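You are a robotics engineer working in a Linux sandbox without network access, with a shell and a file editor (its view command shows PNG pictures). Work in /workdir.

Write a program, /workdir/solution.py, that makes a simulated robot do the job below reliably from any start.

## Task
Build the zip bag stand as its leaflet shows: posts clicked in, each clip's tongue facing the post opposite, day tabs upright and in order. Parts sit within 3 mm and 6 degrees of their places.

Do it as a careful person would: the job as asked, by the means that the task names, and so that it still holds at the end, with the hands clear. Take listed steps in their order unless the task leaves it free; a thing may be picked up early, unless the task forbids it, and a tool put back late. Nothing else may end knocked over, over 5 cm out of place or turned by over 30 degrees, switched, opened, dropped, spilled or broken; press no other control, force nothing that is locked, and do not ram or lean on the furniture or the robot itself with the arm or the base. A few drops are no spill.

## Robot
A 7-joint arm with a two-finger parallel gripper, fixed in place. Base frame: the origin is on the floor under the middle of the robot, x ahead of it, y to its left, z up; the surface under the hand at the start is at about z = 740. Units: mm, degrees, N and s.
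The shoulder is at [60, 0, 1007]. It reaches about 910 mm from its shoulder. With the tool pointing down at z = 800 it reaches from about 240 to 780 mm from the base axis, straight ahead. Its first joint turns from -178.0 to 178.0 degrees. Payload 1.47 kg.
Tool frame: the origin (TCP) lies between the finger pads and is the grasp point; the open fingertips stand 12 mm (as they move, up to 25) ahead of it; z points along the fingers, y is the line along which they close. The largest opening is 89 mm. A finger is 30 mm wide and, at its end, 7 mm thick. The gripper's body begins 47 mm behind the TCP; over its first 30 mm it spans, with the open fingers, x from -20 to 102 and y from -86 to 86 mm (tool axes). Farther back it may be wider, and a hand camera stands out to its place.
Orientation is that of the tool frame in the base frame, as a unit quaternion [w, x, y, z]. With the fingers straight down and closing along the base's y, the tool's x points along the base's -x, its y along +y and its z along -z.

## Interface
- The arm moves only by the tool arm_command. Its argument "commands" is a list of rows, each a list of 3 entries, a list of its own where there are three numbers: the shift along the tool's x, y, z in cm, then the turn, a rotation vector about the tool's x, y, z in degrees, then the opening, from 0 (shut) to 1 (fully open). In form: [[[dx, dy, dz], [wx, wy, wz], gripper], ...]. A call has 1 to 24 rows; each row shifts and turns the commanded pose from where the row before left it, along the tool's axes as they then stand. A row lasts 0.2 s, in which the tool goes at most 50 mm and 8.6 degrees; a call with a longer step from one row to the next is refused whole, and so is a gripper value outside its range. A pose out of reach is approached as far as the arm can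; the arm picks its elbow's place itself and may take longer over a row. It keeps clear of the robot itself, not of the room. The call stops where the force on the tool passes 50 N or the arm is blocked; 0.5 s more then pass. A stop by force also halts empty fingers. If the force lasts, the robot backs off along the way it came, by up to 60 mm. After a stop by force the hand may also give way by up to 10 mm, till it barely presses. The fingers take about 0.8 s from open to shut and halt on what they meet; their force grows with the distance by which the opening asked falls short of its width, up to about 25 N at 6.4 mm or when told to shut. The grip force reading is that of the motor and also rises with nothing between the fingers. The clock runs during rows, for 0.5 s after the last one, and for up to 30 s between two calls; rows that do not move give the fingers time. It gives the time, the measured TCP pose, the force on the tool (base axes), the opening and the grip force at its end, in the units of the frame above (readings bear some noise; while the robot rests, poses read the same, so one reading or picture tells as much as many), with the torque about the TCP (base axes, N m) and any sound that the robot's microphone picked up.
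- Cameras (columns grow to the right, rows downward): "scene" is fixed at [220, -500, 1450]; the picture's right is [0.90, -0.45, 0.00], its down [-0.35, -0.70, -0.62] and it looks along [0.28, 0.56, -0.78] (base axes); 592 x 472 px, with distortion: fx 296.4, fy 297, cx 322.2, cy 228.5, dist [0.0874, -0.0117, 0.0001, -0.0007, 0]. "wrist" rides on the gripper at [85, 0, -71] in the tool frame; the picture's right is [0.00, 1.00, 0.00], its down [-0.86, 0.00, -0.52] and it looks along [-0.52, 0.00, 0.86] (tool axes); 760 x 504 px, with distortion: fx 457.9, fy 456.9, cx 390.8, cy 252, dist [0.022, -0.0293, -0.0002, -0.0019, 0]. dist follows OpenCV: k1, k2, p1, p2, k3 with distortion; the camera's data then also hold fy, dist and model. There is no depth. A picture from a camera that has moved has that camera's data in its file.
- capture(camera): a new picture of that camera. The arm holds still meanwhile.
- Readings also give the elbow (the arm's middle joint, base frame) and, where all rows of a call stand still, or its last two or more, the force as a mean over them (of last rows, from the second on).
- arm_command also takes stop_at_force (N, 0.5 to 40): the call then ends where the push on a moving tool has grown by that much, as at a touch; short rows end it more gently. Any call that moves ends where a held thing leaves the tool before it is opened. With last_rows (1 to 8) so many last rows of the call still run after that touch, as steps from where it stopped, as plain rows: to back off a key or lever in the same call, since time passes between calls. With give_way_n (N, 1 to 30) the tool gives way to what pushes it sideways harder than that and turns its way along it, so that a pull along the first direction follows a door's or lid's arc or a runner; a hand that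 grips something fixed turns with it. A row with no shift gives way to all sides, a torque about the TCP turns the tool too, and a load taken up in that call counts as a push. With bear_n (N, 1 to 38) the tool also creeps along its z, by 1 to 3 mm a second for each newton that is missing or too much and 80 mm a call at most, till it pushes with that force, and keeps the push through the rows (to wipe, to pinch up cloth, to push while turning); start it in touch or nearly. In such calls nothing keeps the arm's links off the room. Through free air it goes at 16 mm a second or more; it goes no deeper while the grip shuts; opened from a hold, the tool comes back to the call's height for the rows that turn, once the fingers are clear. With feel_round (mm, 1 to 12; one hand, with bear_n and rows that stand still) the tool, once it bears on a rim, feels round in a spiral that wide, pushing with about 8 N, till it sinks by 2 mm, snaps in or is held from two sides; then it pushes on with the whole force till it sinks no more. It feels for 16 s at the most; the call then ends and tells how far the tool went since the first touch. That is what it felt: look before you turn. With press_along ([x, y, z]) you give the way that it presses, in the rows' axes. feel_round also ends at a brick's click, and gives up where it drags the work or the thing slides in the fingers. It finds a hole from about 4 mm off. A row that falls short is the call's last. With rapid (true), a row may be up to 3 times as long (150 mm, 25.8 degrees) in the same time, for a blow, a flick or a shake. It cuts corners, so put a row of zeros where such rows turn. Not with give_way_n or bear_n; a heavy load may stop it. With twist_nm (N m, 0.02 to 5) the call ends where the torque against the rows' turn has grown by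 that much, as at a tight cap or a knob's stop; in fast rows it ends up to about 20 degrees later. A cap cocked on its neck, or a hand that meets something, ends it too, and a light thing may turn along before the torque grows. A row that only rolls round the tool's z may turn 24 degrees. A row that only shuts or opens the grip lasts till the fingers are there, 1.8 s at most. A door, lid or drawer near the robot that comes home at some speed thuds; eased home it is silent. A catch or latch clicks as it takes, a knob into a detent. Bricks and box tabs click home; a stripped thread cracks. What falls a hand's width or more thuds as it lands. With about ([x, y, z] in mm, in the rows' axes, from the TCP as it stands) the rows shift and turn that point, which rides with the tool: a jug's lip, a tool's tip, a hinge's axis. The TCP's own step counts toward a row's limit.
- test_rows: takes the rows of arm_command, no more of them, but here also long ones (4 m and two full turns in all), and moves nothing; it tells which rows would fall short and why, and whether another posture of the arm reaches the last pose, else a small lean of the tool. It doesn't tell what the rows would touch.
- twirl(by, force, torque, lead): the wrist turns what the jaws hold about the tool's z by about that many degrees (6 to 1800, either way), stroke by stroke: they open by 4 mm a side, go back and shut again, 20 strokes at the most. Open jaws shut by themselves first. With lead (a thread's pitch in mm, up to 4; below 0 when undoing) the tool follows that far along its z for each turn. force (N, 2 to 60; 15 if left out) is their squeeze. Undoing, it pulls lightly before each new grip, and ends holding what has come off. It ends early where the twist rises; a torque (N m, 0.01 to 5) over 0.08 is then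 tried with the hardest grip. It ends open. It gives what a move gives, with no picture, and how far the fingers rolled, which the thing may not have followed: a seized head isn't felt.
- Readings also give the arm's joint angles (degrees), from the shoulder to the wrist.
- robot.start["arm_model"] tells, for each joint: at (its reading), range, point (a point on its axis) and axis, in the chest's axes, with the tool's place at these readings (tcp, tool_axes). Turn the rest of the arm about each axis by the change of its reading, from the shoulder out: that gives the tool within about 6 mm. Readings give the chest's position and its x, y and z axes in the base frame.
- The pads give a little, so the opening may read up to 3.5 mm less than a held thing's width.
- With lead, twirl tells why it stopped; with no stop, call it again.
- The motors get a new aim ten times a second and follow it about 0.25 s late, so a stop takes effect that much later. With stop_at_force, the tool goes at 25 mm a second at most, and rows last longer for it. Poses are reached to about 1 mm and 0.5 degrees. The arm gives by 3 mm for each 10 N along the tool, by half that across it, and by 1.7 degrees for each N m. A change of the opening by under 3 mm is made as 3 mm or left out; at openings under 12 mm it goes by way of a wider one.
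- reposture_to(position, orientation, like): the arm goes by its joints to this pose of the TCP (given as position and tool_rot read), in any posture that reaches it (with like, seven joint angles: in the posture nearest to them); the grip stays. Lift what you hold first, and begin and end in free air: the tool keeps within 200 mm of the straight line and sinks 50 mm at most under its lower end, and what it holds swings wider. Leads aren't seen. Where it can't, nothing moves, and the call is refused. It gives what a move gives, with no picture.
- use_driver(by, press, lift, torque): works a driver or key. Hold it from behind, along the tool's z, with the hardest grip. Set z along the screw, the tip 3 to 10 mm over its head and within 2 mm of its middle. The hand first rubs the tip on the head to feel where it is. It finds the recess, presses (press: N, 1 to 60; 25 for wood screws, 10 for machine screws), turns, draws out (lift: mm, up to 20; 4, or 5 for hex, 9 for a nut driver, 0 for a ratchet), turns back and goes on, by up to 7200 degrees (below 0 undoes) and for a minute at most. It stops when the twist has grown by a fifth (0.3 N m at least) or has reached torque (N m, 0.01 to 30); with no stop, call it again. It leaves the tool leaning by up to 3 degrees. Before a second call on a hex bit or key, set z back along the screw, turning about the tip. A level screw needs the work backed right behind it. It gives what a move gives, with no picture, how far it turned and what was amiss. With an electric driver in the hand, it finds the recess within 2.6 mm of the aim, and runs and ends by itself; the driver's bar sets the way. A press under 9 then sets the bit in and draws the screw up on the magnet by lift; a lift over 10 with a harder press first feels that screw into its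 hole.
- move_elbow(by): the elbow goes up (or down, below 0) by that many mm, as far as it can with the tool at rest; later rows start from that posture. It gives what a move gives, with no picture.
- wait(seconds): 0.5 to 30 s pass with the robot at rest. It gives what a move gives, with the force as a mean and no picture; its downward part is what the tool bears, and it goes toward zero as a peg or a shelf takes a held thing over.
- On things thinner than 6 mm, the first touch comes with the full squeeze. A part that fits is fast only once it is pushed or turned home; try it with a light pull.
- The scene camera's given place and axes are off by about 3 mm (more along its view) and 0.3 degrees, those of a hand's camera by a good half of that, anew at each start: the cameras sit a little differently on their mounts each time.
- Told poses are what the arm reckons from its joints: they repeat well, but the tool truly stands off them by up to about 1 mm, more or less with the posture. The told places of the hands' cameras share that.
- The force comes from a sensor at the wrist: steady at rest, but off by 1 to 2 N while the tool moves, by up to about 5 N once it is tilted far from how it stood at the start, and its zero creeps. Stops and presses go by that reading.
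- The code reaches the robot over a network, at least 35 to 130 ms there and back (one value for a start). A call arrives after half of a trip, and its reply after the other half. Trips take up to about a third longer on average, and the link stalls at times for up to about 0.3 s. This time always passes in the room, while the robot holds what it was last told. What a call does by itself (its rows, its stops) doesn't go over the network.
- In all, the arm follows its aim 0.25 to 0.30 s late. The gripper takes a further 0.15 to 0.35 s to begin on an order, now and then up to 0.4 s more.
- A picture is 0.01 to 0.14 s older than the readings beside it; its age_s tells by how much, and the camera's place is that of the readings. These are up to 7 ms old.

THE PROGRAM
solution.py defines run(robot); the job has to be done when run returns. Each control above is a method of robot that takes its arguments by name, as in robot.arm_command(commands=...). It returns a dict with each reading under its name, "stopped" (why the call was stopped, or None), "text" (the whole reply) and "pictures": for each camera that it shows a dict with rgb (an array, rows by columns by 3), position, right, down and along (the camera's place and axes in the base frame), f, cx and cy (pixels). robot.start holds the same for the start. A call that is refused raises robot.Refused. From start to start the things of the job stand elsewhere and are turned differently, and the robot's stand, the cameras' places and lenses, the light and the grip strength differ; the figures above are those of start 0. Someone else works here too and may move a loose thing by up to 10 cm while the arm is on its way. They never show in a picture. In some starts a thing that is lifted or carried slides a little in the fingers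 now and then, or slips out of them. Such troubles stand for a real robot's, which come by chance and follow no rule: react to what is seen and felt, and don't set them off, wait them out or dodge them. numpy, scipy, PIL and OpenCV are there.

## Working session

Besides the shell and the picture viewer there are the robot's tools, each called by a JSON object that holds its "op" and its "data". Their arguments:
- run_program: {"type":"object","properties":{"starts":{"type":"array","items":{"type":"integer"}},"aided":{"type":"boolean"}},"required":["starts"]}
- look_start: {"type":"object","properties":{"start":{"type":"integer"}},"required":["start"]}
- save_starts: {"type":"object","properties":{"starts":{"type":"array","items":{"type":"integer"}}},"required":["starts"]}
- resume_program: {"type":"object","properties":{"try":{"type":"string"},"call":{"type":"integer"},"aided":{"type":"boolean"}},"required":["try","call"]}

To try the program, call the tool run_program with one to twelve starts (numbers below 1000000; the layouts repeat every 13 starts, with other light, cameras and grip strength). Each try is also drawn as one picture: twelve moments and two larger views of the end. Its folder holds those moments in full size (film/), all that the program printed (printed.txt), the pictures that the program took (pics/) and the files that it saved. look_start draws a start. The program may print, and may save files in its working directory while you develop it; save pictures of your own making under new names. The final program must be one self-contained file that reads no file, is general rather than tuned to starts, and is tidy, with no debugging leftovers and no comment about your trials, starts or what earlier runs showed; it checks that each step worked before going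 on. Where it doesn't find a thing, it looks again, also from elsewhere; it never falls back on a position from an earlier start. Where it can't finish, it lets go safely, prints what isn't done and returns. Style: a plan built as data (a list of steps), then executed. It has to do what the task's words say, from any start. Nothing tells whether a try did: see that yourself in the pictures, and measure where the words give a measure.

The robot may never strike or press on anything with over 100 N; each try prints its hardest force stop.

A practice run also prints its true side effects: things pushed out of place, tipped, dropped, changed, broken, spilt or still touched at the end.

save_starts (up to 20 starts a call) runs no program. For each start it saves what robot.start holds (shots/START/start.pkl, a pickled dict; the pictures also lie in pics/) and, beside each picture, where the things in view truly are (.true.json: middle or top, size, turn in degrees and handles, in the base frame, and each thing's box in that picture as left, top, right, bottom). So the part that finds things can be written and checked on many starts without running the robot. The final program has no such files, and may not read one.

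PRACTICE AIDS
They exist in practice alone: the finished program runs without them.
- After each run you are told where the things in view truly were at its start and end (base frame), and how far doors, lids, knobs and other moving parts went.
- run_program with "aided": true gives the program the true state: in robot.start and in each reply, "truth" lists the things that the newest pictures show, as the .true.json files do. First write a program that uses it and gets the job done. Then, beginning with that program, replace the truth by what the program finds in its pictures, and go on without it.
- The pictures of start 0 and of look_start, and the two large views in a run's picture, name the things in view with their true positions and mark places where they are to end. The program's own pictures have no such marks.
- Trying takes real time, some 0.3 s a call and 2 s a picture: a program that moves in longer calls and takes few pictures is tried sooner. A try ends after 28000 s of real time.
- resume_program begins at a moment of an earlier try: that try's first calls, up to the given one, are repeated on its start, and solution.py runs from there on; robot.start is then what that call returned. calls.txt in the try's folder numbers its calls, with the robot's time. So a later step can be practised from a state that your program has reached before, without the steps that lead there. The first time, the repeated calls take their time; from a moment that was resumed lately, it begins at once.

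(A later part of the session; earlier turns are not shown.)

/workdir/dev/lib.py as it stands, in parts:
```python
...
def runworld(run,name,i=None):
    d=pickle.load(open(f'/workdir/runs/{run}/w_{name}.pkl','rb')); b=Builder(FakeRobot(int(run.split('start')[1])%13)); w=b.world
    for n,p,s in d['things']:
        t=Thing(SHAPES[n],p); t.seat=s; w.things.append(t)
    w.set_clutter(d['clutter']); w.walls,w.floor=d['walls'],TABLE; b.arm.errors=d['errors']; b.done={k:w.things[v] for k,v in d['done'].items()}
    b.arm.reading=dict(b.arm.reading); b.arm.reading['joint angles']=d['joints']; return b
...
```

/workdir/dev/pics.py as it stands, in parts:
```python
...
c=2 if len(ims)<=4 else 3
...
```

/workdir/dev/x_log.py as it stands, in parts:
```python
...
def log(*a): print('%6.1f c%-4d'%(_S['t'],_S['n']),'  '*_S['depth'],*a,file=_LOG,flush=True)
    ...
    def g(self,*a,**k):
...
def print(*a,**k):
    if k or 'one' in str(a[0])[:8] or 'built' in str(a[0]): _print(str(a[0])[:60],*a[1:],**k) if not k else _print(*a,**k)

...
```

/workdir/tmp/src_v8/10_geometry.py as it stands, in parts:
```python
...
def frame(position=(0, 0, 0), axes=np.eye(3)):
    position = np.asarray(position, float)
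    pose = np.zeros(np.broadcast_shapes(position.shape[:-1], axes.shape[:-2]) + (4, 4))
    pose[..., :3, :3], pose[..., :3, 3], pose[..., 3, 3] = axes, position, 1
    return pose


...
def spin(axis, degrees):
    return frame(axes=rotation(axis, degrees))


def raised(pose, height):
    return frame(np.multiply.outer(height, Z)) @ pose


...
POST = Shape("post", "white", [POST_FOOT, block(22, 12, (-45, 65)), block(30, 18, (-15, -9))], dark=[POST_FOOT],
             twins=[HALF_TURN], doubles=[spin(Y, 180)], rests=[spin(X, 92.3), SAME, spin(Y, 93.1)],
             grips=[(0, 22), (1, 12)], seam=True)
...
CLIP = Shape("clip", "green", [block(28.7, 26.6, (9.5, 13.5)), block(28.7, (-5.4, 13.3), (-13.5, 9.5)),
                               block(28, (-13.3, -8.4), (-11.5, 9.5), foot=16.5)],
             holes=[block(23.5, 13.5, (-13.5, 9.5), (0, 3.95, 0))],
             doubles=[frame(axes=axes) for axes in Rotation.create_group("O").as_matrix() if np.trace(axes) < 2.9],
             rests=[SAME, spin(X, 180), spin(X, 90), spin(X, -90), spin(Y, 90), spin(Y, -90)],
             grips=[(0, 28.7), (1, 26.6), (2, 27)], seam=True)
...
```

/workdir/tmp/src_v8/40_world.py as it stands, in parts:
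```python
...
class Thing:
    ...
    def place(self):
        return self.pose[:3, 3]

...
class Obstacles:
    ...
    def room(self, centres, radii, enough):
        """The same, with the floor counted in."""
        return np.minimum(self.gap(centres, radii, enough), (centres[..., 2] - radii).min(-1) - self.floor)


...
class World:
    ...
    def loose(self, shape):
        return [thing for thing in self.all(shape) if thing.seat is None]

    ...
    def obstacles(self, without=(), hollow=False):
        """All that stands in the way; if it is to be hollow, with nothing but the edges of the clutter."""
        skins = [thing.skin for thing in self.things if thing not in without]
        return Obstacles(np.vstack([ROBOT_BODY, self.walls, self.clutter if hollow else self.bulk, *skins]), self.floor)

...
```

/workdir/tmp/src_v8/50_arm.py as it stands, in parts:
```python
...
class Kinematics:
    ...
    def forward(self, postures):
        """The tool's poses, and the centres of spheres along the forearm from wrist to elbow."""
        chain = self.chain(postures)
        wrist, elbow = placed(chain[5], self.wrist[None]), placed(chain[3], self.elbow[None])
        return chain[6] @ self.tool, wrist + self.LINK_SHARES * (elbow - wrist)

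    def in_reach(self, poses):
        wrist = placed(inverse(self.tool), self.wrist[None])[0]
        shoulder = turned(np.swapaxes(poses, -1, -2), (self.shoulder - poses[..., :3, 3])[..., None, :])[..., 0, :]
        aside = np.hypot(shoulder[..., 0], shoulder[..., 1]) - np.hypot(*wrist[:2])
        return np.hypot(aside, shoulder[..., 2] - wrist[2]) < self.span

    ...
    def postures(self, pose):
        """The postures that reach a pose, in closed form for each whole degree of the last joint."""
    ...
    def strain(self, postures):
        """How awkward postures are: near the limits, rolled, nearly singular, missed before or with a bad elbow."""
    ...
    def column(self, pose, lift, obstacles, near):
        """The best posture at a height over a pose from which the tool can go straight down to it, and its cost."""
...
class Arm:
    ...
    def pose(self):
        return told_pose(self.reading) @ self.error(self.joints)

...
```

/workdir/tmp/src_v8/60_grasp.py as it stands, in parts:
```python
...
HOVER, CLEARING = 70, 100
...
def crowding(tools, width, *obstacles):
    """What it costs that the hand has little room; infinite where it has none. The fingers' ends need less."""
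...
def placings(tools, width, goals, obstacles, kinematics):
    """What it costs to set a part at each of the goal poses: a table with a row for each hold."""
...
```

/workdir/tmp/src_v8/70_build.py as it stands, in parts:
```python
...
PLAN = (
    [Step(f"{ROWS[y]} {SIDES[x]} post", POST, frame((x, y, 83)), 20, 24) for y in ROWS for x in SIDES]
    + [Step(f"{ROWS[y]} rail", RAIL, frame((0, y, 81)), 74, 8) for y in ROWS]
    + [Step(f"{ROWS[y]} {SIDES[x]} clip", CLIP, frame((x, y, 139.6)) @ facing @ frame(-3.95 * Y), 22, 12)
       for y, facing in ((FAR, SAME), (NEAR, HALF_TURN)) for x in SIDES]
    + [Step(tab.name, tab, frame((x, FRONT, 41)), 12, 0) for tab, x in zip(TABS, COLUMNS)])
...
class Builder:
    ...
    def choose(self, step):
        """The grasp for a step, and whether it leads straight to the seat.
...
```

View /workdir/runs/029_start117/film.png

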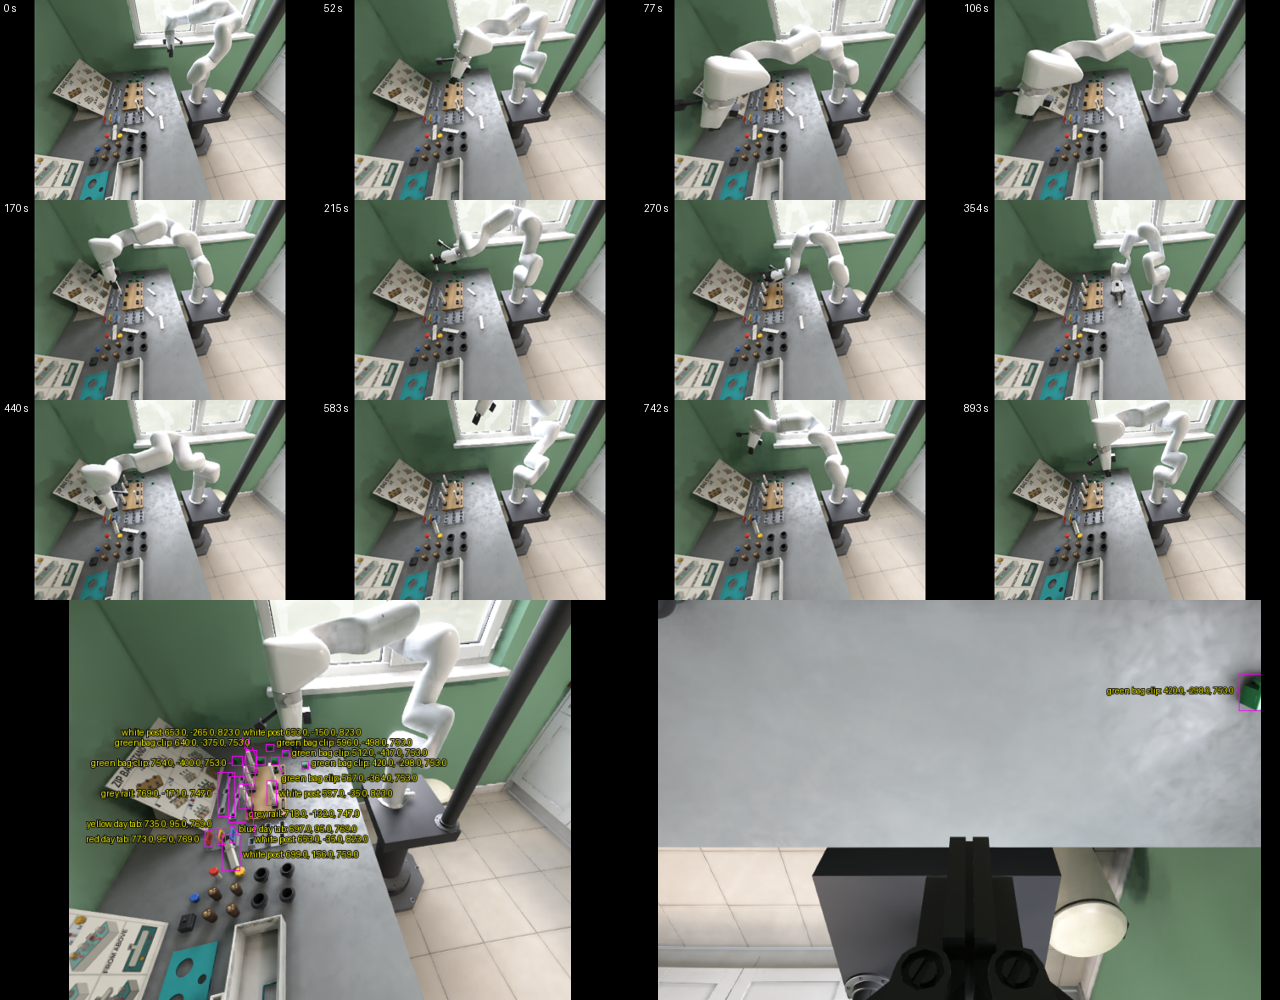

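```bash
cd /workdir; cat dev/show.sh; cat dev/pics.py; sed -n 60,120p dev/lib.py; dev/show.sh 029_start117 195 292 170 | grep -v "rescan\|reach" | head -70
```

```text
#!/bin/bash
# show.sh RUNDIRPREFIX from to  (call numbers)
awk -v a=$2 -v b=$3 '{n=substr($2,2)+0} n>=a && n<=b' /workdir/runs/$1/log.txt | sed -e 's/stopped in row//; s/the force on the tool changed.*by*//; s/.stop_at_force.: //; s/  */ /g' | cut -c1-${4:-140} | awk '{$1="";print}'
from lib import *
run=glob.glob(f'/workdir/runs/{sys.argv[1]}*')[0]
F=sorted(glob.glob(run+'/pics/*_wrist.png'),key=lambda f:int(os.path.basename(f).split('_')[0]))
ims=[]
for n in map(int,sys.argv[2:]):
    im=cv2.imread(F[n]); cv2.putText(im,str(n),(5,25),0,0.9,(0,0,255),2); ims.append(im)
c=2 if len(ims)<=4 else 3
ims+= [ims[0]*0]*(-len(ims)%c)
im=np.vstack([np.hstack(ims[k:k+c]) for k in range(0,len(ims),c)])
if c==3: im=cv2.resize(im,None,fx=0.68,fy=0.68,interpolation=cv2.INTER_AREA)
cv2.imwrite('/workdir/tmp/a.png',im)
def startof(i): return pickle.load(open(f'/workdir/shots/{i}/start.pkl','rb'))
class FakeRobot:
    class Refused(Exception): pass
    def __init__(s,i): s.start=startof(i)
def surveyviews(run,K):
    V=[]; q=K.zero; ob=Obstacles(ROBOT_BODY,0)
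    for f in sorted(glob.glob(f'/workdir/runs/{run}/pics/*_wrist.png'))[1:]:
        v=View(loadpic(f),fingers(0),np.zeros((6,7)),np.zeros(13)); p=K.column(v.told,0,ob,q)[0]; q=q if p is None else p; v.sway=K.sway(q); V.append(v)
    return V
def saveworld(i,b): pickle.dump(dict(things=[(t.shape.name,t.pose) for t in b.world.things],clutter=b.world.clutter,walls=b.world.walls,errors=b.arm.errors),open(f'/workdir/tmp/world{i}.pkl','wb'))
def offworld(i):
    d=pickle.load(open(f'/workdir/tmp/world{i}.pkl','rb')); b=Builder(FakeRobot(i)); w=b.world; w.things=[Thing(SHAPES[n],p) for n,p in d['things']]
    w.set_clutter(d['clutter']); w.walls,w.floor=d['walls'],TABLE; b.arm.errors=d['errors']; return b
def runworld(run,name,i=None):
    d=pickle.load(open(f'/workdir/runs/{run}/w_{name}.pkl','rb')); b=Builder(FakeRobot(int(run.split('start')[1])%13)); w=b.world
    for n,p,s in d['things']:
        t=Thing(SHAPES[n],p); t.seat=s; w.things.append(t)
    w.set_clutter(d['clutter']); w.walls,w.floor=d['walls'],TABLE; b.arm.errors=d['errors']; b.done={k:w.things[v] for k,v in d['done'].items()}
    b.arm.reading=dict(b.arm.reading); b.arm.reading['joint angles']=d['joints']; return b
def runpics(run):
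    F=sorted(glob.glob(f'/workdir/runs/{run}/pics/*_wrist.png'),key=lambda f:int(os.path.basename(f).split('_')[0]))
    C={c['pic']:c for c in map(json.loads,open(f'/workdir/runs/{run}/caps.jsonl'))}
    err=pickle.load(open(f'/workdir/runs/{run}/w_end.pkl','rb'))['errors']; K=Kinematics(startof(int(run.split('start')[1])%13))
    def get(n):
        v=View(loadpic(F[n]),fingers(C[n]['width']),K.sway(np.array(C[n]['joints'])),err); v.truth=C[n]['truth']; v.raw=loadpic(F[n])['rgb']; return v
    return get
def overlay(v,shape,pose,half=110,z=4,others=NO_SOLIDS):
    c=np.int32(v.project(pose[:3,3])); im=cv2.copyMakeBorder(bgr(v),half,half,half,half,cv2.BORDER_CONSTANT)[c[1]:c[1]+2*half,c[0]:c[0]+2*half]
    im=cv2.resize(im,None,fx=z,fy=z,interpolation=cv2.INTER_CUBIC)
    for _,shown,outline in sightings(shape,pose,[v],others):
        for u,k in zip(v.project(placed(pose,shape.edges[shown])),outline): cv2.circle(im,tuple(np.int32(((u-c+half)+0.5)*z)),2,(0,0,255) if k else (255,0,255),-1)
    return im
 c195 grip -> 25.8: 26.1 F[-1.2 -0.9 -0.5]
 c196 grip -> 32.0: 31.9 F[-1.1 -0.8 -0.3]
 c197 glide -> short [-0.1 -0. -0.1] F[-0.6 -0.6 -0.6] w31.9 {8}
 c199 glide -> short [-0.8 -0.8 0.3] F[-0.9 -0.7 -0.6] w31.9 {8}
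 c199 sighted -> front left post True sup 0.78 d[0.2, 0.06, -0.2] r[-0.2, 0.3, 0.2]
 c199 do ======== front middle post cpu 136 rss 366
 c199 choose -> RELAY at [700. 188. 749.] cost 7.0 tilt 2/2 open 36/22
 c199 pick
 c200 grip -> 36.0: 36.0 F[-0.9 -0.7 -0.4]
 c205 recognise -> pic 60 post sup 0.80 d[0.28, 0.52, -0.02] r[0.0, -0.0, 0.0]
 c207 glide -> short [-0.5 -0.1 0.1] F[0.3 0. 0.1] w36.0 {4}
 c208 glide -> short [-0.9 -0.2 -0. ] F[ 0.6 -0.1 0.2] w36.0 {4}
 c209 grip -> 0.0: 22.0 F[ 1.3 -0.4 1.9]
 c209 lift
 c210 glide -> short [-0.1 -0.4 0.7] F[ 0.4 -0.2 -0.2] w22.0 {4}
 c211 glide -> short [-0.4 -0.4 0.5] F[ 0.5 -0.1 -0.1] w22.0 {6}
 c212 glide -> short [-0.1 -0.1 -0. ] F[0.3 0.1 0. ] w0.0 {7} STOP 15: the held thing left the tool; t
 c212 !! lift SETBACK the post slipped out
 c212 recover
 c214 glide -> short [-0.6 0.8 -0.5] F[ 0.3 0.1 -0.1] w0.0 {12}
 c247 find_stray -> pic 76 at [702. 150. 765.] 12 views suspect | post [699.2 155.6 759.2] t98 y15 lacking []
 c247 do ======== front middle post cpu 150 rss 366
 c247 choose -> RELAY at [607. 205. 749.] cost 6.7 tilt 27/28 open 36/22
 c247 pick
 c248 grip -> 36.0: 36.0 F[0.5 0.2 0.2]
 c250 recognise -> pic 77 post sup 0.81 d[-0.19, 0.75, -0.07] r[0.0, 0.0, 0.1]
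 c252 glide -> short [ 0.6 -1. -0.2] F[ 1. -0.4 0.6] w36.0 {4}
 c253 glide -> short [ 0.5 -0.7 -0.2] F[ 1.1 -0.4 0.6] w36.0 {4}
 c254 grip -> 0.0: 22.0 F[ 1.1 -0.5 0.9]
 c254 lift
 c255 glide -> short [-0.4 -1.2 0.6] F[ 0.7 -0.4 -0.1] w22.0 {7}
 c256 measure_grip -> pic 78 sup 0.86 d[-1.17, 0.47, 0.35] r[-0.0, 0.3, 0.1]
 c256 lay_down
 c260 glide -> short [ 0.3 -0.5 1. ] F[ 0. -0.5 0.3] w22.0 {4}
 c261 glide -> short [-0. -0.4 -2.7] F[ 0. -0.6 0.7] w22.0 {2} STOP 7:
 c261 release
 c262 grip -> 25.8: 26.1 F[ 0.1 -0.5 0.8]
 c263 grip -> 32.0: 31.9 F[ 0.2 -0.6 0.8]
 c264 glide -> short [ 0.5 -0.5 -0.2] F[ 0. -0.6 0.6] w31.9 {8}
 c266 glide -> short [-0.8 0.1 0.9] F[ 0.3 -0.5 0.5] w31.9 {8}
 c266 recognise -> pic 79 post sup 0.81 d[0.06, -0.12, 0.12] r[-0.0, -0.0, 0.2]
 c266 choose -> direct at [380. -0. 749.] cost 4.0 tilt 62/30 open 36/22
 c266 pick
 c267 grip -> 36.0: 36.0 F[ 0.3 -0.6 0.6]
 c271 recognise -> pic 80 post sup 0.72 d[-0.9, 0.03, -0.0] r[0.0, -0.0, -0.2]
 c273 glide -> short [-0.9 0.2 0.8] F[-0.6 -1.1 -1.7] w36.0 {4}
 c274 glide -> short [-0.5 0.4 1. ] F[-0.4 -1.1 -1.9] w36.0 {4}
 c275 grip -> 0.0: 22.0 F[-0.3 -1.1 -1.9]
 c275 lift
 c276 glide -> short [-0.5 -0.8 1.5] F[-0.4 -1.2 -2.5] w22.0 {7}
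 c277 measure_grip -> pic 81 sup 0.82 d[-1.39, 0.38, 1.07] r[0.1, 0.1, -0.0]
 c277 seat
 c277 line_up
 c281 glide -> short [ 0.4 -0.6 -0.4] F[-0.6 -0.6 -0.2] w22.0 {4}
 c282 measure_grip -> pic 82 sup 0.80 d[1.03, 0.12, -1.45] r[-0.0, 1.1, 0.0]
 c282 locate_base -> sup 0.93 d[-0.02, 0.21, -0.01] r[-0.0, -0.0, 0.1]
 c283 glide -> short [ 0.2 -0.3 0.3] F[-0.9 -0.5 -0.4] w22.0 {4}
 c284 glide -> short [-0.1 -0.1 0.2] F[-0.8 -0.4 -0.3] w22.0 {5}
 c285 glide -> short [ -0.8 -0.8 -24.8] F[ 0.5 -0.5 0.1] w22.0 {24} STOP 10: snap
 c286 release
 c287 grip -> 25.8: 26.1 F[-0.7 -0.5 -0.2]
 c288 grip -> 32.0: 31.9 F[-0.8 -0.5 -0.3]
 c289 glide -> short [-0.2 -0.7 0.3] F[-0.9 -0.4 -0.4] w31.9 {8}
 c291 glide -> short [-0.7 0. -0.5] F[-1.1 -0.4 -0.3] w31.9 {8}
 c291 sighted -> front middle post True sup 0.88 d[-0.16, 0.02, -0.0] r[-0.2, 0.3, 0.2]
 c291 do ======== front right post cpu 156 rss 366
 c291 nudge post [699. 156. 759.] limit 80.0
 c291 plan_nudge None
 c291 !! choose SETBACK no post can be taken
 c291 recover
```

```bash
cd /workdir; dev/show.sh 029_start127 500 553 200 | head -70
```

```text
 c500 recognise -> pic 124 clip sup 0.85 d[0.41, 0.55, 0.02] r[-0.0, 0.0, -0.3]
 c502 glide -> short [ 0.5 -0.7 -0. ] F[-0.1 -0.1 -0.3] w42.4 {4}
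 c503 glide -> short [ 1. -0. -0.3] F[-0.1 -0.3 -0.4] w42.4 {4}
 c504 grip -> 0.0: 28.8 F[-0.1 -0.6 -0.4]
 c504 lift
 c505 glide -> short [ 0.9 -0.4 -0.1] F[ 0.1 0.2 -0.7] w28.8 {7}
 c506 measure_grip -> pic 125 sup 0.75 d[0.32, 0.24, 0.44] r[0.0, -0.0, -0.0]
 c506 seat
 c506 line_up
 c509 glide -> short [-0. -0.3 0.8] F[-0.6 0.2 -0.1] w28.8 {4}
 c510 measure_grip -> pic 126 sup 0.79 d[-0.51, 0.04, 0.31] r[0.0, -0.0, -0.0]
 c510 locate_base -> sup 0.71 d[-0.82, 1.15, 0.0] r[-0.0, -0.0, 0.4]
 c511 glide -> short [-0.5 0.9 -0.8] F[-0.6 -0.1 -0.2] w28.8 {4}
 c512 glide -> short [-0.7 0.7 -0.4] F[-1. -2.7 0.3] w28.8 {5}
 c513 glide -> short [ -1.4 0.8 -14.2] F[-1.5 -1.1 0.6] w28.8 {12} STOP 8:
 c514 release
 c515 grip -> 32.6: 32.3 F[-0.6 -0.4 -0.2]
 c516 grip -> 38.7: 39.2 F[-0.5 -0.2 -0.1]
 c517 glide -> short [-0.7 -0.2 0.3] F[-0.5 -0.1 -0.3] w39.2 {8}
 c519 glide -> short [ 1.1 0.7 -0. ] F[-0.5 -0.1 -0.3] w39.2 {8}
 c519 sighted -> front middle clip True sup 0.85 d[0.74, 0.32, -0.31] r[-0.0, 1.4, -0.2]
 c519 do ======== front right clip cpu 194 rss 369
 c519 choose -> direct at [ 731. -473. 754.] cost 5.2 tilt 30/30 open 43/29
 c519 pick
 c520 grip -> 42.7: 43.2 F[-0.8 0.1 0. ]
 c523 recognise -> pic 128 clip sup 0.93 d[-0.43, 0.57, -0.01] r[-0.0, -0.0, -0.2]
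 c525 glide -> short [ 1.2 -0.6 -0.2] F[ 1.2 -0.4 -0.1] w43.2 {4}
 c526 glide -> short [ 1.3 -0.6 -0.3] F[ 0.8 -0.1 -0.4] w43.2 {4}
 c527 grip -> 0.0: 28.8 F[ 0.9 -0.1 -0.4]
 c527 lift
 c528 glide -> short [ 1.8 0.1 -0.5] F[ 0.8 -0.2 -0.7] w28.8 {7}
 c529 measure_grip -> pic 129 sup 0.85 d[0.23, 0.13, 0.89] r[0.0, 0.0, -0.0]
 c529 seat
 c529 line_up
 c529 !! line_up SETBACK the grip does not suit the seat
 c529 recover
 c531 glide -> short [ 0.3 0.4 16.4] F[ 0.5 -0.3 -0.4] w0.0 {12} STOP 9: the held thing left the tool; th
 c531 do ======== front right clip cpu 195 rss 369
 c531 seat
 c531 line_up
 c531 !! line_up SETBACK the grip does not suit the seat
 c531 recover
 c531 !! recover SETBACK the clip slipped out
 c531 recover
 c533 glide -> short [0.3 0.7 0.6] F[ 0.5 -0.3 -0.3] w0.0 {12}
 c533 rescan [[570.0, -644.0], [900.0, -314.0]]
 c534 glide -> short [0.6 0.4 1.5] F[ 0.6 -0.3 -0.5] w0.0 {8}
 c552 find_stray -> pic 138 at [ 833. -545. 754.] 8 views doubted clip | clip [ 832.8 -545.2 754.7] t178 y119 lacking []
 c552 rescan -> {}
 c552 do ======== front right clip cpu 203 rss 369
 c552 nudge clip [ 833. -545. 755.] limit 80.0
 c552 plan_nudge None
 c552 !! choose SETBACK no clip can be taken
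 c552 recover
```

```bash
cd /workdir/dev; cat > t60.py <<'E'
from lib import *
for run,name in [('029_start127','front_right_clip'),('029_start124','front_right_post'),('029_start125','back_right_post')]:
    print(run); os.system(f'grep -n "choose ->\|measure_grip\|suit\|=====" /workdir/runs/{run}/log.txt | grep -B5 -A1 suit | cut -c1-150 | head -24')
E
python3 t60.py 2>/dev/null; python3 pics.py 029_start117 68 70 72 74
```

```text
386:1003.6 c506       measure_grip -> pic 125 sup 0.75 d[0.32, 0.24, 0.44] r[0.0, -0.0, -0.0]
390:1010.9 c510         measure_grip -> pic 126 sup 0.79 d[-0.51, 0.04, 0.31] r[0.0, -0.0, -0.0]
401:1026.8 c519   do ======== front right clip cpu 194 rss 369
402:1026.8 c519     choose -> direct at [ 731. -473.  754.] cost 5.2 tilt 30/30 open 43/29
411:1047.3 c529       measure_grip -> pic 129 sup 0.85 d[0.23, 0.13, 0.89] r[0.0, 0.0, -0.0]
414:1047.3 c529         !! line_up SETBACK the grip does not suit the seat
417:1050.7 c531   do ======== front right clip cpu 195 rss 369
420:1050.7 c531         !! line_up SETBACK the grip does not suit the seat
429:1069.5 c552   do ======== front right clip cpu 203 rss 369
192: 586.5 c267   do ======== front right post cpu 174 rss 461
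193: 586.5 c267     choose -> RELAY at [781. 129. 749.] cost 11.6 tilt 3/3 open 28/22
202: 624.1 c277       measure_grip -> pic 71 sup 0.87 d[-0.4, -0.16, 0.26] r[-0.0, 2.1, -0.2]
212: 647.0 c287     choose -> direct at [380.  60. 749.] cost 5.8 tilt 17/75 open 36/22
221: 666.1 c296       measure_grip -> pic 74 sup 0.28 d[-4.45, 0.16, -11.07] r[0.0, -10.6, 0.1]
224: 666.1 c296         !! line_up SETBACK the grip does not suit the seat
227: 671.0 c298   do ======== front right post cpu 195 rss 485
230: 671.0 c298         !! line_up SETBACK the grip does not suit the seat
245: 709.8 c328   do ======== front right post cpu 198 rss 485
246: 709.8 c328     choose -> direct at [363.  59. 751.] cost 5.2 tilt 11/75 open 36/22
255: 732.1 c337       measure_grip -> pic 86 sup 0.77 d[0.2, 0.34, 1.05] r[0.0, -5.8, 0.0]
258: 732.1 c337         !! line_up SETBACK the grip does not suit the seat
261: 736.5 c339   do ======== front right post cpu 199 rss 485
264: 736.5 c339         !! line_up SETBACK the grip does not suit the seat
280: 807.8 c387   do ======== front right post cpu 206 rss 485
55: 327.3 c172       measure_grip -> pic 63 sup 0.75 d[1.74, 0.17, 0.22] r[0.1, -1.7, -0.0]
60: 340.5 c179         measure_grip -> pic 64 sup 0.84 d[-0.45, 0.03, 0.86] r[-0.0, 0.7, 0.0]
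71: 357.4 c188   do ======== back right post cpu 201 rss 381
72: 357.4 c188     choose -> direct at [435. -58. 748.] cost 6.0 tilt 17/75 open 36/22
81: 383.8 c198       measure_grip -> pic 67 sup 0.75 d[6.18, 0.17, -44.81] r[0.0, -51.0, 0.0]
84: 383.8 c198         !! line_up SETBACK the grip does not suit the seat
87: 388.4 c200   do ======== back right post cpu 208 rss 381
90: 388.4 c200         !! line_up SETBACK the grip does not suit the seat
109: 448.2 c248   do ======== back right post cpu 215 rss 381
029_start127
029_start124
029_start125
```

View /workdir/tmp/a.png

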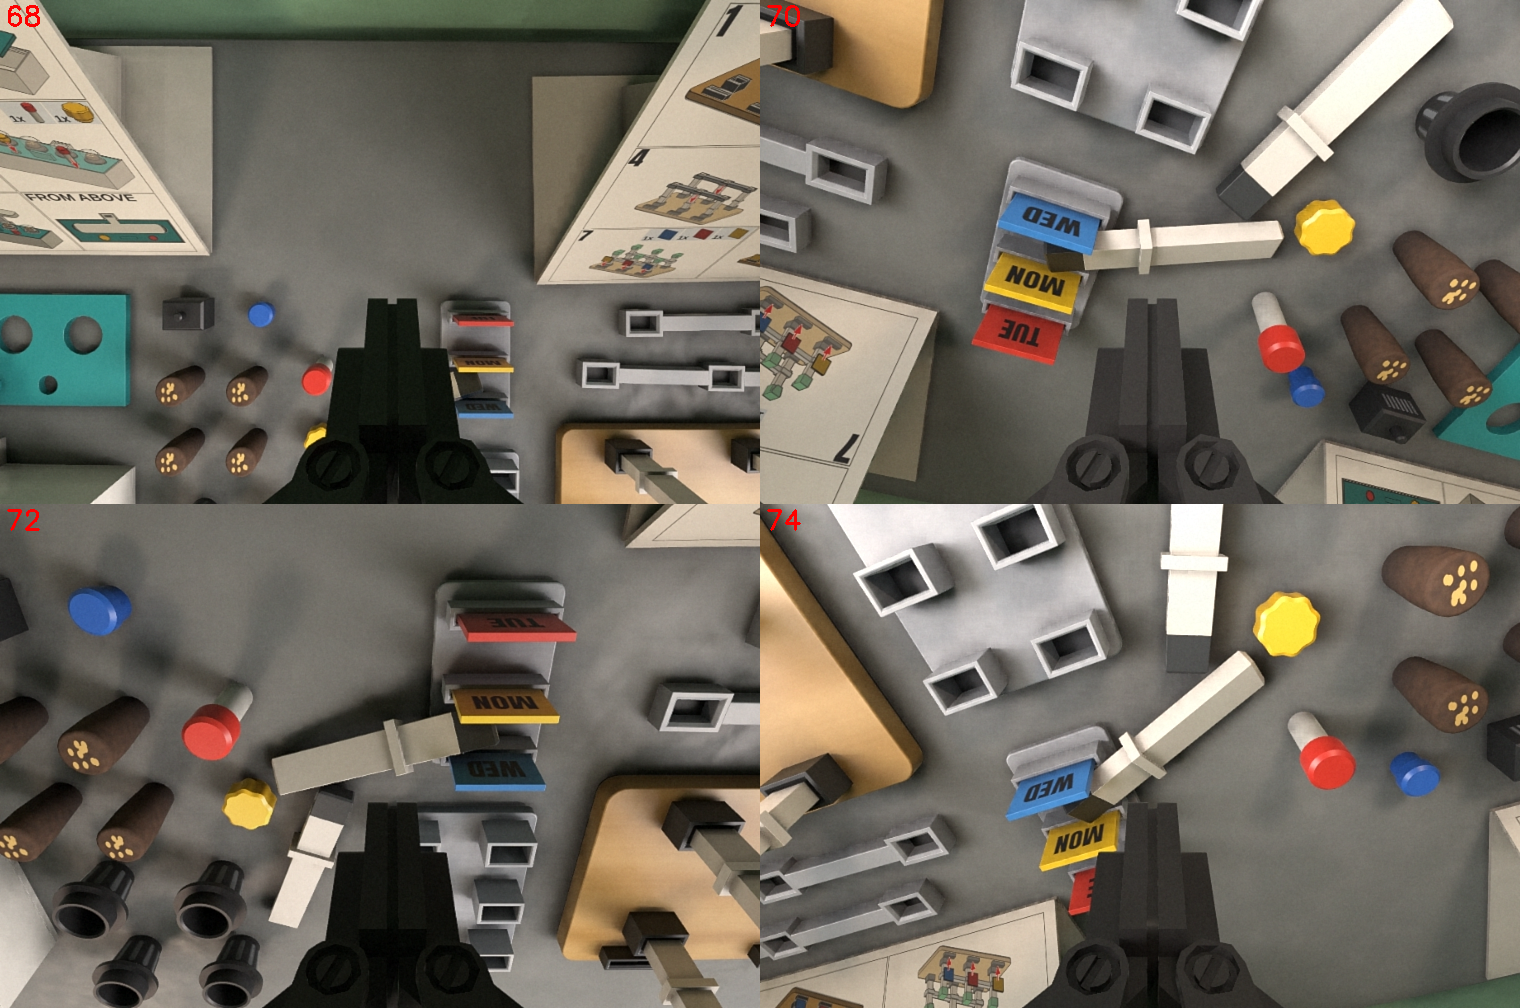

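```bash
cd /workdir/dev; cat > t60.py <<'E'
from lib import *
b=runworld('029_start117','front_right_post'); t=b.world.loose(POST)[0]; print(t.pose[2,:3],t.place)
b=runworld('029_start127','front_right_clip'); w=b.world; step=[s for s in PLAN if s.what=='front right clip'][0]
print([ (t.place.round(),t.pose[2,2]) for t in w.loose(CLIP)])
t=w.loose(CLIP)[0]; t.pose=frame((731,-473,753.5))@spin(Z,-133+90)
for yaw in (0,180):
  t.pose=t.pose@spin(Z,yaw); g,d=b.choose(step); print(g.cost,d,g.hold.round(2))
  put=g.goal@g.hold; ob=w.obstacles([t])
  for dz in (0,0.5,1,-1):
    hold=frame((0.2,0.1,-dz))@g.hold; put=g.goal@hold
    print(dz,[crowding(put[None],o,ob) for o in (g.width,g.width+10)],b.arm.kinematics.column(put,CLEARING,ob,b.arm.joints)[1],b.arm.kinematics.in_reach(raised(put,CLEARING)),placings(hold[None],g.width,g.goal[None],ob,b.arm.kinematics))
E
python3 t60.py; ls ../runs/029_start127/*.pkl | head -40 | tr '\n' ' '
```

```text
[-0.52 -0.84 -0.14] [699.32 155.21 759.08]
[(array([ 833., -545.,  754.]), np.float64(-0.9990563635186005))]
3.7472714318041587 True [[ -0.87   0.     0.5  -12.42]
 [ -0.     1.    -0.     0.  ]
 [ -0.5    0.    -0.87  20.75]
 [  0.     0.     0.     1.  ]]
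0 [array([1.07]), array([0.])] 0.7755449563646916 True [[0.62]]
0.5 [array([1.08]), array([0.])] 0.7746978075460863 True [[0.63]]
1 [array([1.15]), array([0.])] 0.7738686808636195 True [[0.66]]
-1 [array([1.11]), array([0.])] 0.7841862862663082 True [[0.64]]
3.0097931281716637 True [[ 0.87  0.   -0.5  12.42]
 [ 0.   -1.   -0.    0.  ]
 [-0.5  -0.   -0.87 20.75]
 [ 0.    0.    0.    1.  ]]
0 [array([1.01]), array([0.])] 0.7166908002653704 True [[0.59]]
0.5 [array([1.08]), array([0.])] 0.7161664542336212 True [[0.63]]
1 [array([1.15]), array([0.])] 0.7156630212189767 True [[0.66]]
-1 [array([1.04]), array([0.])] 0.7188014793721409 True [[0.61]]
../runs/029_start127/w_back_left_clip.pkl ../runs/029_start127/w_back_left_post.pkl ../runs/029_start127/w_back_middle_clip.pkl ../runs/029_start127/w_back_middle_post.pkl ../runs/029_start127/w_back_rail.pkl ../runs/029_start127/w_back_right_clip.pkl ../runs/029_start127/w_back_right_post.pkl ../runs/029_start127/w_end.pkl ../runs/029_start127/w_front_left_clip.pkl ../runs/029_start127/w_front_left_post.pkl ../runs/029_start127/w_front_middle_clip.pkl ../runs/029_start127/w_front_middle_post.pkl ../runs/029_start127/w_front_rail.pkl ../runs/029_start127/w_front_right_clip.pkl ../runs/029_start127/w_front_right_post.pkl ../runs/029_start127/w_s138.pkl ../runs/029_start127/w_s59.pkl ../runs/029_start127/w_s68.pkl 
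```

```bash
cd /workdir/dev; cat > t60.py <<'E'
from lib import *
b0=runworld('029_start127','front_middle_clip'); P=[t.pose for t in b0.world.loose(CLIP) if t.place[0]>700][0]
b=runworld('029_start127','front_right_clip'); w=b.world; step=[s for s in PLAN if s.what=='front right clip'][0]
t=w.loose(CLIP)[0]; t.pose=P
g,d=b.choose(step); print(g.cost,d,g.hold.round(2))
put=g.goal@g.hold; ob=w.obstacles([t]); print(put.round(2))
for dz in (0,0.5,1,-1):
    hold=frame((0.2,0.1,-dz))@g.hold; put=g.goal@hold
    print(dz,[crowding(put[None],o,ob) for o in (g.width,g.width+10)],b.arm.kinematics.column(put,CLEARING,ob,b.arm.joints)[1],b.arm.kinematics.in_reach(raised(put,CLEARING)),placings(hold[None],g.width,g.goal[None],ob,b.arm.kinematics))
E
python3 t60.py
```

```text
5.144691790542835 True [[ 0.   -1.    0.    0.  ]
 [-0.87 -0.    0.5   8.19]
 [-0.5  -0.   -0.87 16.95]
 [ 0.    0.    0.    1.  ]]
[[   0.87    0.     -0.5   552.26]
 [   0.     -1.     -0.   -263.62]
 [  -0.5    -0.     -0.87  896.55]
 [   0.      0.      0.      1.  ]]
0 [array([1.48]), array([0.])] 2.2332332228147513 True [[0.83]]
0.5 [array([1.51]), array([0.01])] 2.178772275313991 True [[0.85]]
1 [array([1.53]), array([0.02])] 2.1274035844132233 True [[0.86]]
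-1 [array([1.5]), array([0.])] 2.354007584121151 True [[0.84]]
```

```bash
cd /workdir/dev; cat >> t60.py <<'E'
C={c['pic']:c for c in map(json.loads,open('/workdir/runs/029_start127/caps.jsonl'))}
K=b.arm.kinematics; q=np.array(C[129]['joints']); print(q, C[128]['joints'])
put=g.goal@g.hold
print(K.column(put,CLEARING,ob,q))
T=K.forward(q)[0]; print(T.round(2)); print((raised(g.pick,70)).round(2))
upper,lower=K.postures(raised(put,100)),K.postures(put); steps,nearest=cKDTree(lower).query(upper)
costs=((K.strain(upper)+K.strain(lower)[nearest])/2+(steps/50)**2+np.abs(upper-q).max(1)/300)
for i in np.argsort(costs)[:80:4]: print(upper[i].round(),costs[i].round(1),ob.room(K.forward(np.array([upper[i],lower[nearest[i]]]))[1],K.LINK_RADII,12))
E
python3 t60.py | tail -32;  python3 pics.py 029_start127 128 129
```

```text
5.144691790542835 True [[ 0.   -1.    0.    0.  ]
 [-0.87 -0.    0.5   8.19]
 [-0.5  -0.   -0.87 16.95]
 [ 0.    0.    0.    1.  ]]
[[   0.87    0.     -0.5   552.26]
 [   0.     -1.     -0.   -263.62]
 [  -0.5    -0.     -0.87  896.55]
 [   0.      0.      0.      1.  ]]
0 [array([1.48]), array([0.])] 2.2332332228147513 True [[0.83]]
0.5 [array([1.51]), array([0.01])] 2.178772275313991 True [[0.85]]
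1 [array([1.53]), array([0.02])] 2.1274035844132233 True [[0.86]]
-1 [array([1.5]), array([0.])] 2.354007584121151 True [[0.84]]
[ -44.7   70.7   26.7   41.5  -38.2   43.2 -156.8] [-43.6, 73.5, 28.0, 36.2, -38.3, 46.1, -159.1]
(array([-17.34,  53.96, -16.29,  32.18,  -1.82, 121.35, -31.  ]), np.float64(2.4544457459994367))
[[  -0.63    0.68    0.37  736.01]
 [   0.59    0.73   -0.34 -477.2 ]
 [  -0.5     0.01   -0.86  841.18]
 [   0.      0.      0.      1.  ]]
[[  -0.64    0.68    0.37  737.46]
 [   0.59    0.74   -0.34 -478.99]
 [  -0.5     0.     -0.87  840.81]
 [   0.      0.      0.      1.  ]]
[-17.  54. -16.  32.  -2. 121. -31.] 2.5 [12. 12.]
[-21.  54.  -5.  32. -10. 122. -28.] 2.5 [12. 12.]
[-23.  54.   4.  32. -16. 122. -26.] 2.6 [12. 12.]
[-11.  57. -39.  32.  15. 122. -37.] 2.8 [12. 12.]
[-10.  58. -47.  31.  21. 123. -39.] 2.9 [12. 12.]
[ 152.  -55. -159.   30.  -28.  125.  -22.] 4.0 [12. 12.]
[165. -55. 156.  32.   4. 121. -33.] 5.4 [12. 12.]
[168. -56. 145.  32.  12. 122. -36.] 5.9 [12. 12.]
[170. -59. 133.  31.  21. 123. -39.] 6.8 [12. 12.]
```

View /workdir/tmp/a.png

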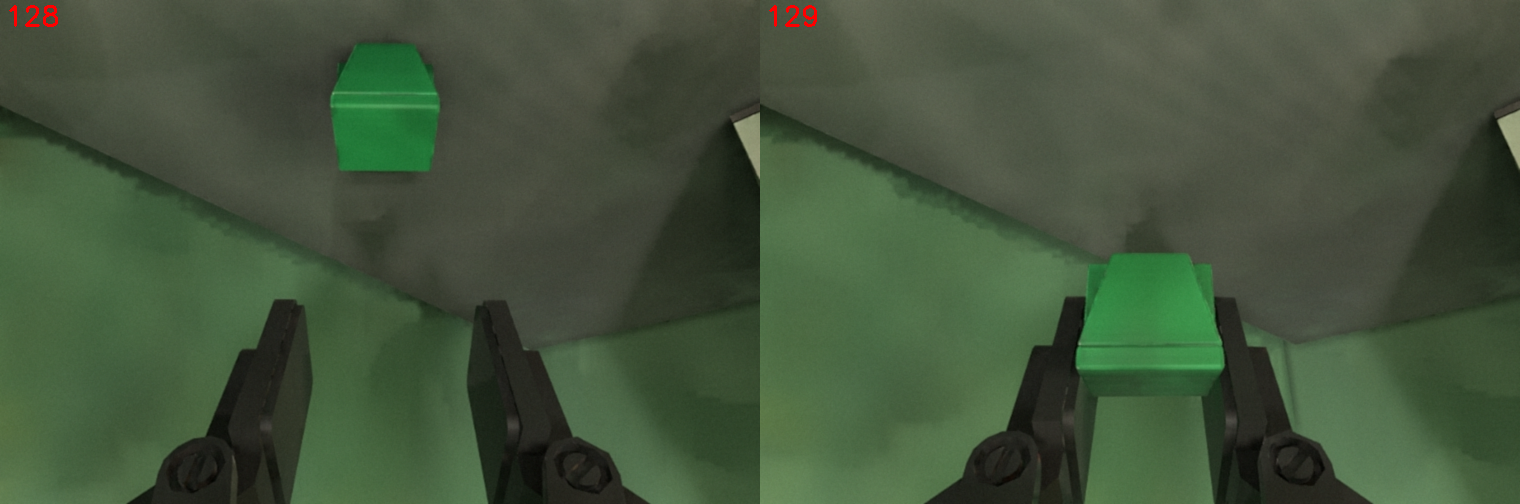

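```bash
cd /workdir; for s in 119 120 122 123 124 125 129; do echo == $s; grep -E "sighted -> (MON|TUE|WED)|=== (MON|TUE|WED)|inspect $|SETBACK" runs/029_start$s/log.txt | awk '/=== MON/{f=1} f' | sed 's/  */ /g' | cut -c1-120 | grep -v "======"; done
```

```text
== 119
1147.8 c568 sighted -> MON tab True sup 0.91 d[-0.91, 0.75, 0.0] r[-0.1, -0.0, 0.2]
1209.6 c606 sighted -> TUE tab True sup 0.88 d[-0.8, -0.11, -0.06] r[-0.0, 0.3, 0.2]
1271.7 c641 sighted -> WED tab True sup 0.88 d[1.5, 0.3, 0.35] r[-0.0, 1.0, 0.1]
1271.7 c641 inspect 
1290.0 c654 sighted -> MON tab True sup 0.94 d[-0.22, 0.4, -0.13] r[0.3, -0.3, 0.2]
1290.0 c654 sighted -> TUE tab True sup 0.92 d[-0.15, -0.27, 0.08] r[-0.1, -0.5, -0.1]
1290.0 c654 sighted -> WED tab False sup 0.84 d[1.79, 0.37, -0.38] r[-0.0, 5.5, 0.0]
1290.0 c654 !! inspect SETBACK not in its seat: WED tab
1352.5 c682 sighted -> WED tab True sup 0.89 d[-0.22, 0.11, 0.05] r[0.1, 0.3, -0.2]
1352.5 c682 inspect 
1370.8 c695 sighted -> MON tab True sup 0.95 d[-0.3, 0.26, 0.17] r[-0.1, -0.2, 0.2]
1370.8 c695 sighted -> TUE tab True sup 0.93 d[-0.21, -0.24, -0.0] r[0.0, -0.3, 0.0]
1370.8 c695 sighted -> WED tab True sup 0.96 d[0.23, -0.04, -0.01] r[-0.3, -0.2, 0.0]
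== 120
1096.7 c548 sighted -> MON tab True sup 0.91 d[-0.67, -0.93, 0.52] r[0.1, 0.3, -0.0]
1155.0 c585 sighted -> TUE tab False sup 0.73 d[-1.38, -0.21, 0.95] r[-0.0, -7.1, -0.0]
1155.0 c585 inspect 
1174.5 c602 sighted -> TUE tab True sup 0.92 d[-0.39, -0.34, 0.14] r[-0.2, -0.6, 0.2]
1237.8 c646 sighted -> WED tab True sup 0.89 d[-0.73, -0.4, 0.29] r[-0.1, 0.3, 0.0]
1237.8 c646 inspect 
1254.9 c659 sighted -> MON tab True sup 0.94 d[0.07, -0.86, 0.54] r[-0.2, -0.2, 0.2]
1254.9 c659 sighted -> TUE tab True sup 0.81 d[-0.39, -0.26, 0.36] r[0.1, -0.7, 0.6]
1254.9 c659 sighted -> WED tab True sup 0.76 d[-0.24, 0.35, 0.37] r[-0.0, -0.4, 0.8]
== 122
1255.3 c658 sighted -> MON tab True sup 0.86 d[1.46, -0.61, -0.13] r[-0.1, 0.5, 0.0]
1319.5 c705 sighted -> TUE tab True sup 0.87 d[0.01, 0.72, -0.18] r[-0.1, 0.3, -0.1]
1384.8 c747 sighted -> WED tab True sup 0.88 d[-0.41, -0.72, 0.19] r[-0.0, -0.1, 0.3]
1384.8 c747 inspect 
1401.8 c760 sighted -> MON tab False sup 0.78 d[2.17, -0.64, 0.01] r[0.0, 7.0, 0.1]
1401.8 c760 sighted -> TUE tab True sup 0.92 d[0.24, 0.49, -0.04] r[0.2, -0.2, 0.1]
1401.8 c760 sighted -> WED tab True sup 0.93 d[0.08, -0.13, 0.4] r[0.0, -0.5, -0.1]
1401.8 c760 !! inspect SETBACK not in its seat: MON tab
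1458.7 c791 sighted -> MON tab False sup 0.61 d[-2.6, 0.69, 0.7] r[-0.4, -7.2, 0.0]
1458.7 c791 inspect 
1480.2 c808 sighted -> MON tab True sup 0.91 d[-0.08, 0.7, -0.1] r[-0.0, -0.2, 0.1]
1480.2 c808 inspect 
1499.3 c820 sighted -> MON tab True sup 0.94 d[-0.13, 0.33, 0.13] r[-0.7, -0.1, 0.1]
1499.3 c820 sighted -> TUE tab True sup 0.93 d[0.26, 0.44, -0.13] r[-0.1, -0.3, 0.2]
1499.3 c820 sighted -> WED tab True sup 0.94 d[0.05, -0.18, 0.15] r[0.0, -0.3, -0.0]
== 123
1515.1 c797 sighted -> MON tab True sup 0.91 d[-0.49, 0.16, 0.09] r[0.1, 0.4, -0.4]
1575.0 c835 sighted -> TUE tab True sup 0.82 d[-0.52, -1.01, -0.14] r[-0.2, -0.3, 0.0]
1586.6 c841 !! pick SETBACK the WED tab lies otherwise than it seemed
1629.3 c866 !! seat SETBACK the part did not find its seat
1648.4 c877 !! seat SETBACK the part did not find its seat
1816.0 c984 sighted -> WED tab True sup 0.89 d[-0.25, 0.15, 0.15] r[-0.3, 0.4, -0.1]
1816.0 c984 inspect 
1838.8 c1000 sighted -> MON tab True sup 0.89 d[-0.24, 0.4, -0.14] r[-0.4, 0.1, -0.8]
1838.8 c1000 sighted -> TUE tab True sup 0.85 d[-0.36, -0.98, -0.16] r[-0.4, 0.1, 0.4]
1838.8 c1000 sighted -> WED tab True sup 0.88 d[0.14, 0.54, 0.17] r[0.2, -0.3, 0.5]
== 124
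1472.8 c736 sighted -> MON tab True sup 0.88 d[1.0, -0.07, 0.71] r[-0.1, 1.1, 0.1]
1537.2 c774 sighted -> TUE tab True sup 0.91 d[0.5, 0.01, -0.01] r[-0.1, 0.8, 0.1]
1606.1 c815 sighted -> WED tab True sup 0.91 d[-1.89, 0.2, 0.27] r[-0.1, 0.1, 0.1]
1606.1 c815 inspect 
1628.0 c832 sighted -> MON tab False sup 0.82 d[1.81, -0.47, 0.16] r[-0.2, 6.8, 0.0]
1628.0 c832 sighted -> TUE tab True sup 0.87 d[0.76, -0.04, 0.21] r[0.0, 2.4, 0.5]
1628.0 c832 sighted -> WED tab True sup 0.93 d[-0.29, 0.89, 0.32] r[0.2, -0.2, 0.6]
1628.0 c832 !! inspect SETBACK not in its seat: MON tab
1667.6 c849 !! locate_base SETBACK the base is not where it was seen
1733.6 c881 !! locate_base SETBACK the base is not where it was seen
1766.1 c894 !! lay_down SETBACK the MON tab is not seen where it was laid
1910.0 c985 sighted -> MON tab True sup 0.84 d[0.4, 0.64, 0.04] r[0.1, 0.6, -0.1]
1910.0 c985 inspect 
1929.8 c1002 sighted -> MON tab True sup 0.88 d[1.54, 0.07, 0.04] r[0.1, 2.6, 0.0]
1929.8 c1002 sighted -> TUE tab True sup 0.88 d[-0.01, 0.0, 0.02] r[-0.1, -0.7, 0.3]
1929.8 c1002 sighted -> WED tab True sup 0.91 d[-0.26, 0.44, 0.13] r[0.0, -0.2, 0.4]
== 125
1161.8 c592 sighted -> MON tab True sup 0.91 d[-0.45, -0.11, 0.35] r[-0.0, 0.4, 0.0]
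1231.5 c636 sighted -> TUE tab True sup 0.91 d[2.15, -0.88, 0.67] r[0.0, 1.1, -0.1]
1293.5 c674 sighted -> WED tab True sup 0.88 d[-0.71, -0.47, -0.03] r[-0.0, 0.2, -0.5]
1293.5 c674 inspect 
1310.6 c689 sighted -> MON tab True sup 0.94 d[0.16, -0.43, 0.15] r[-0.0, -0.0, 0.2]
1310.6 c689 sighted -> TUE tab False sup 0.74 d[2.41, -0.53, -0.35] r[0.4, 7.7, 0.5]
1310.6 c689 sighted -> WED tab True sup 0.92 d[-0.02, -0.12, -0.68] r[0.5, -0.2, -0.4]
1310.6 c689 !! inspect SETBACK not in its seat: TUE tab
1371.9 c717 sighted -> TUE tab True sup 0.91 d[-1.35, -0.52, -0.42] r[-0.0, -0.6, -0.1]
1371.9 c717 inspect 
1389.8 c732 sighted -> MON tab True sup 0.94 d[0.21, -0.67, 0.39] r[-0.2, -0.2, 0.2]
1389.8 c732 sighted -> TUE tab True sup 0.88 d[-0.83, -0.49, -0.41] r[0.1, -2.6, -0.1]
1389.8 c732 sighted -> WED tab True sup 0.92 d[0.1, -0.3, -0.4] r[0.5, -0.2, -0.5]
== 129
1710.6 c898 sighted -> MON tab False sup 0.00 d[0.0, 0.0, 0.0] r[0.0, 0.0, 0.0]
1710.6 c898 inspect 
1733.8 c915 sighted -> MON tab False sup 0.00 d[0.0, 0.0, 0.0] r[0.0, 0.0, 0.0]
1733.8 c915 !! inspect SETBACK not in its seat: MON tab
1864.6 c986 sighted -> TUE tab True sup 0.86 d[-0.41, -0.19, -0.1] r[-0.1, 0.4, 0.3]
1926.1 c1023 sighted -> WED tab True sup 0.88 d[-0.84, 0.1, 0.04] r[-0.0, 0.2, -0.2]
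1926.1 c1023 inspect 
1944.0 c1039 sighted -> MON tab True sup 0.92 d[-0.19, -1.05, 0.1] r[-0.2, 0.4, 0.1]
1944.0 c1039 sighted -> TUE tab True sup 0.91 d[-0.0, -0.15, 0.01] r[0.3, 0.2, 0.8]
1944.0 c1039 sighted -> WED tab True sup 0.92 d[-0.15, 0.1, -0.11] r[0.0, -0.1, -0.2]
```

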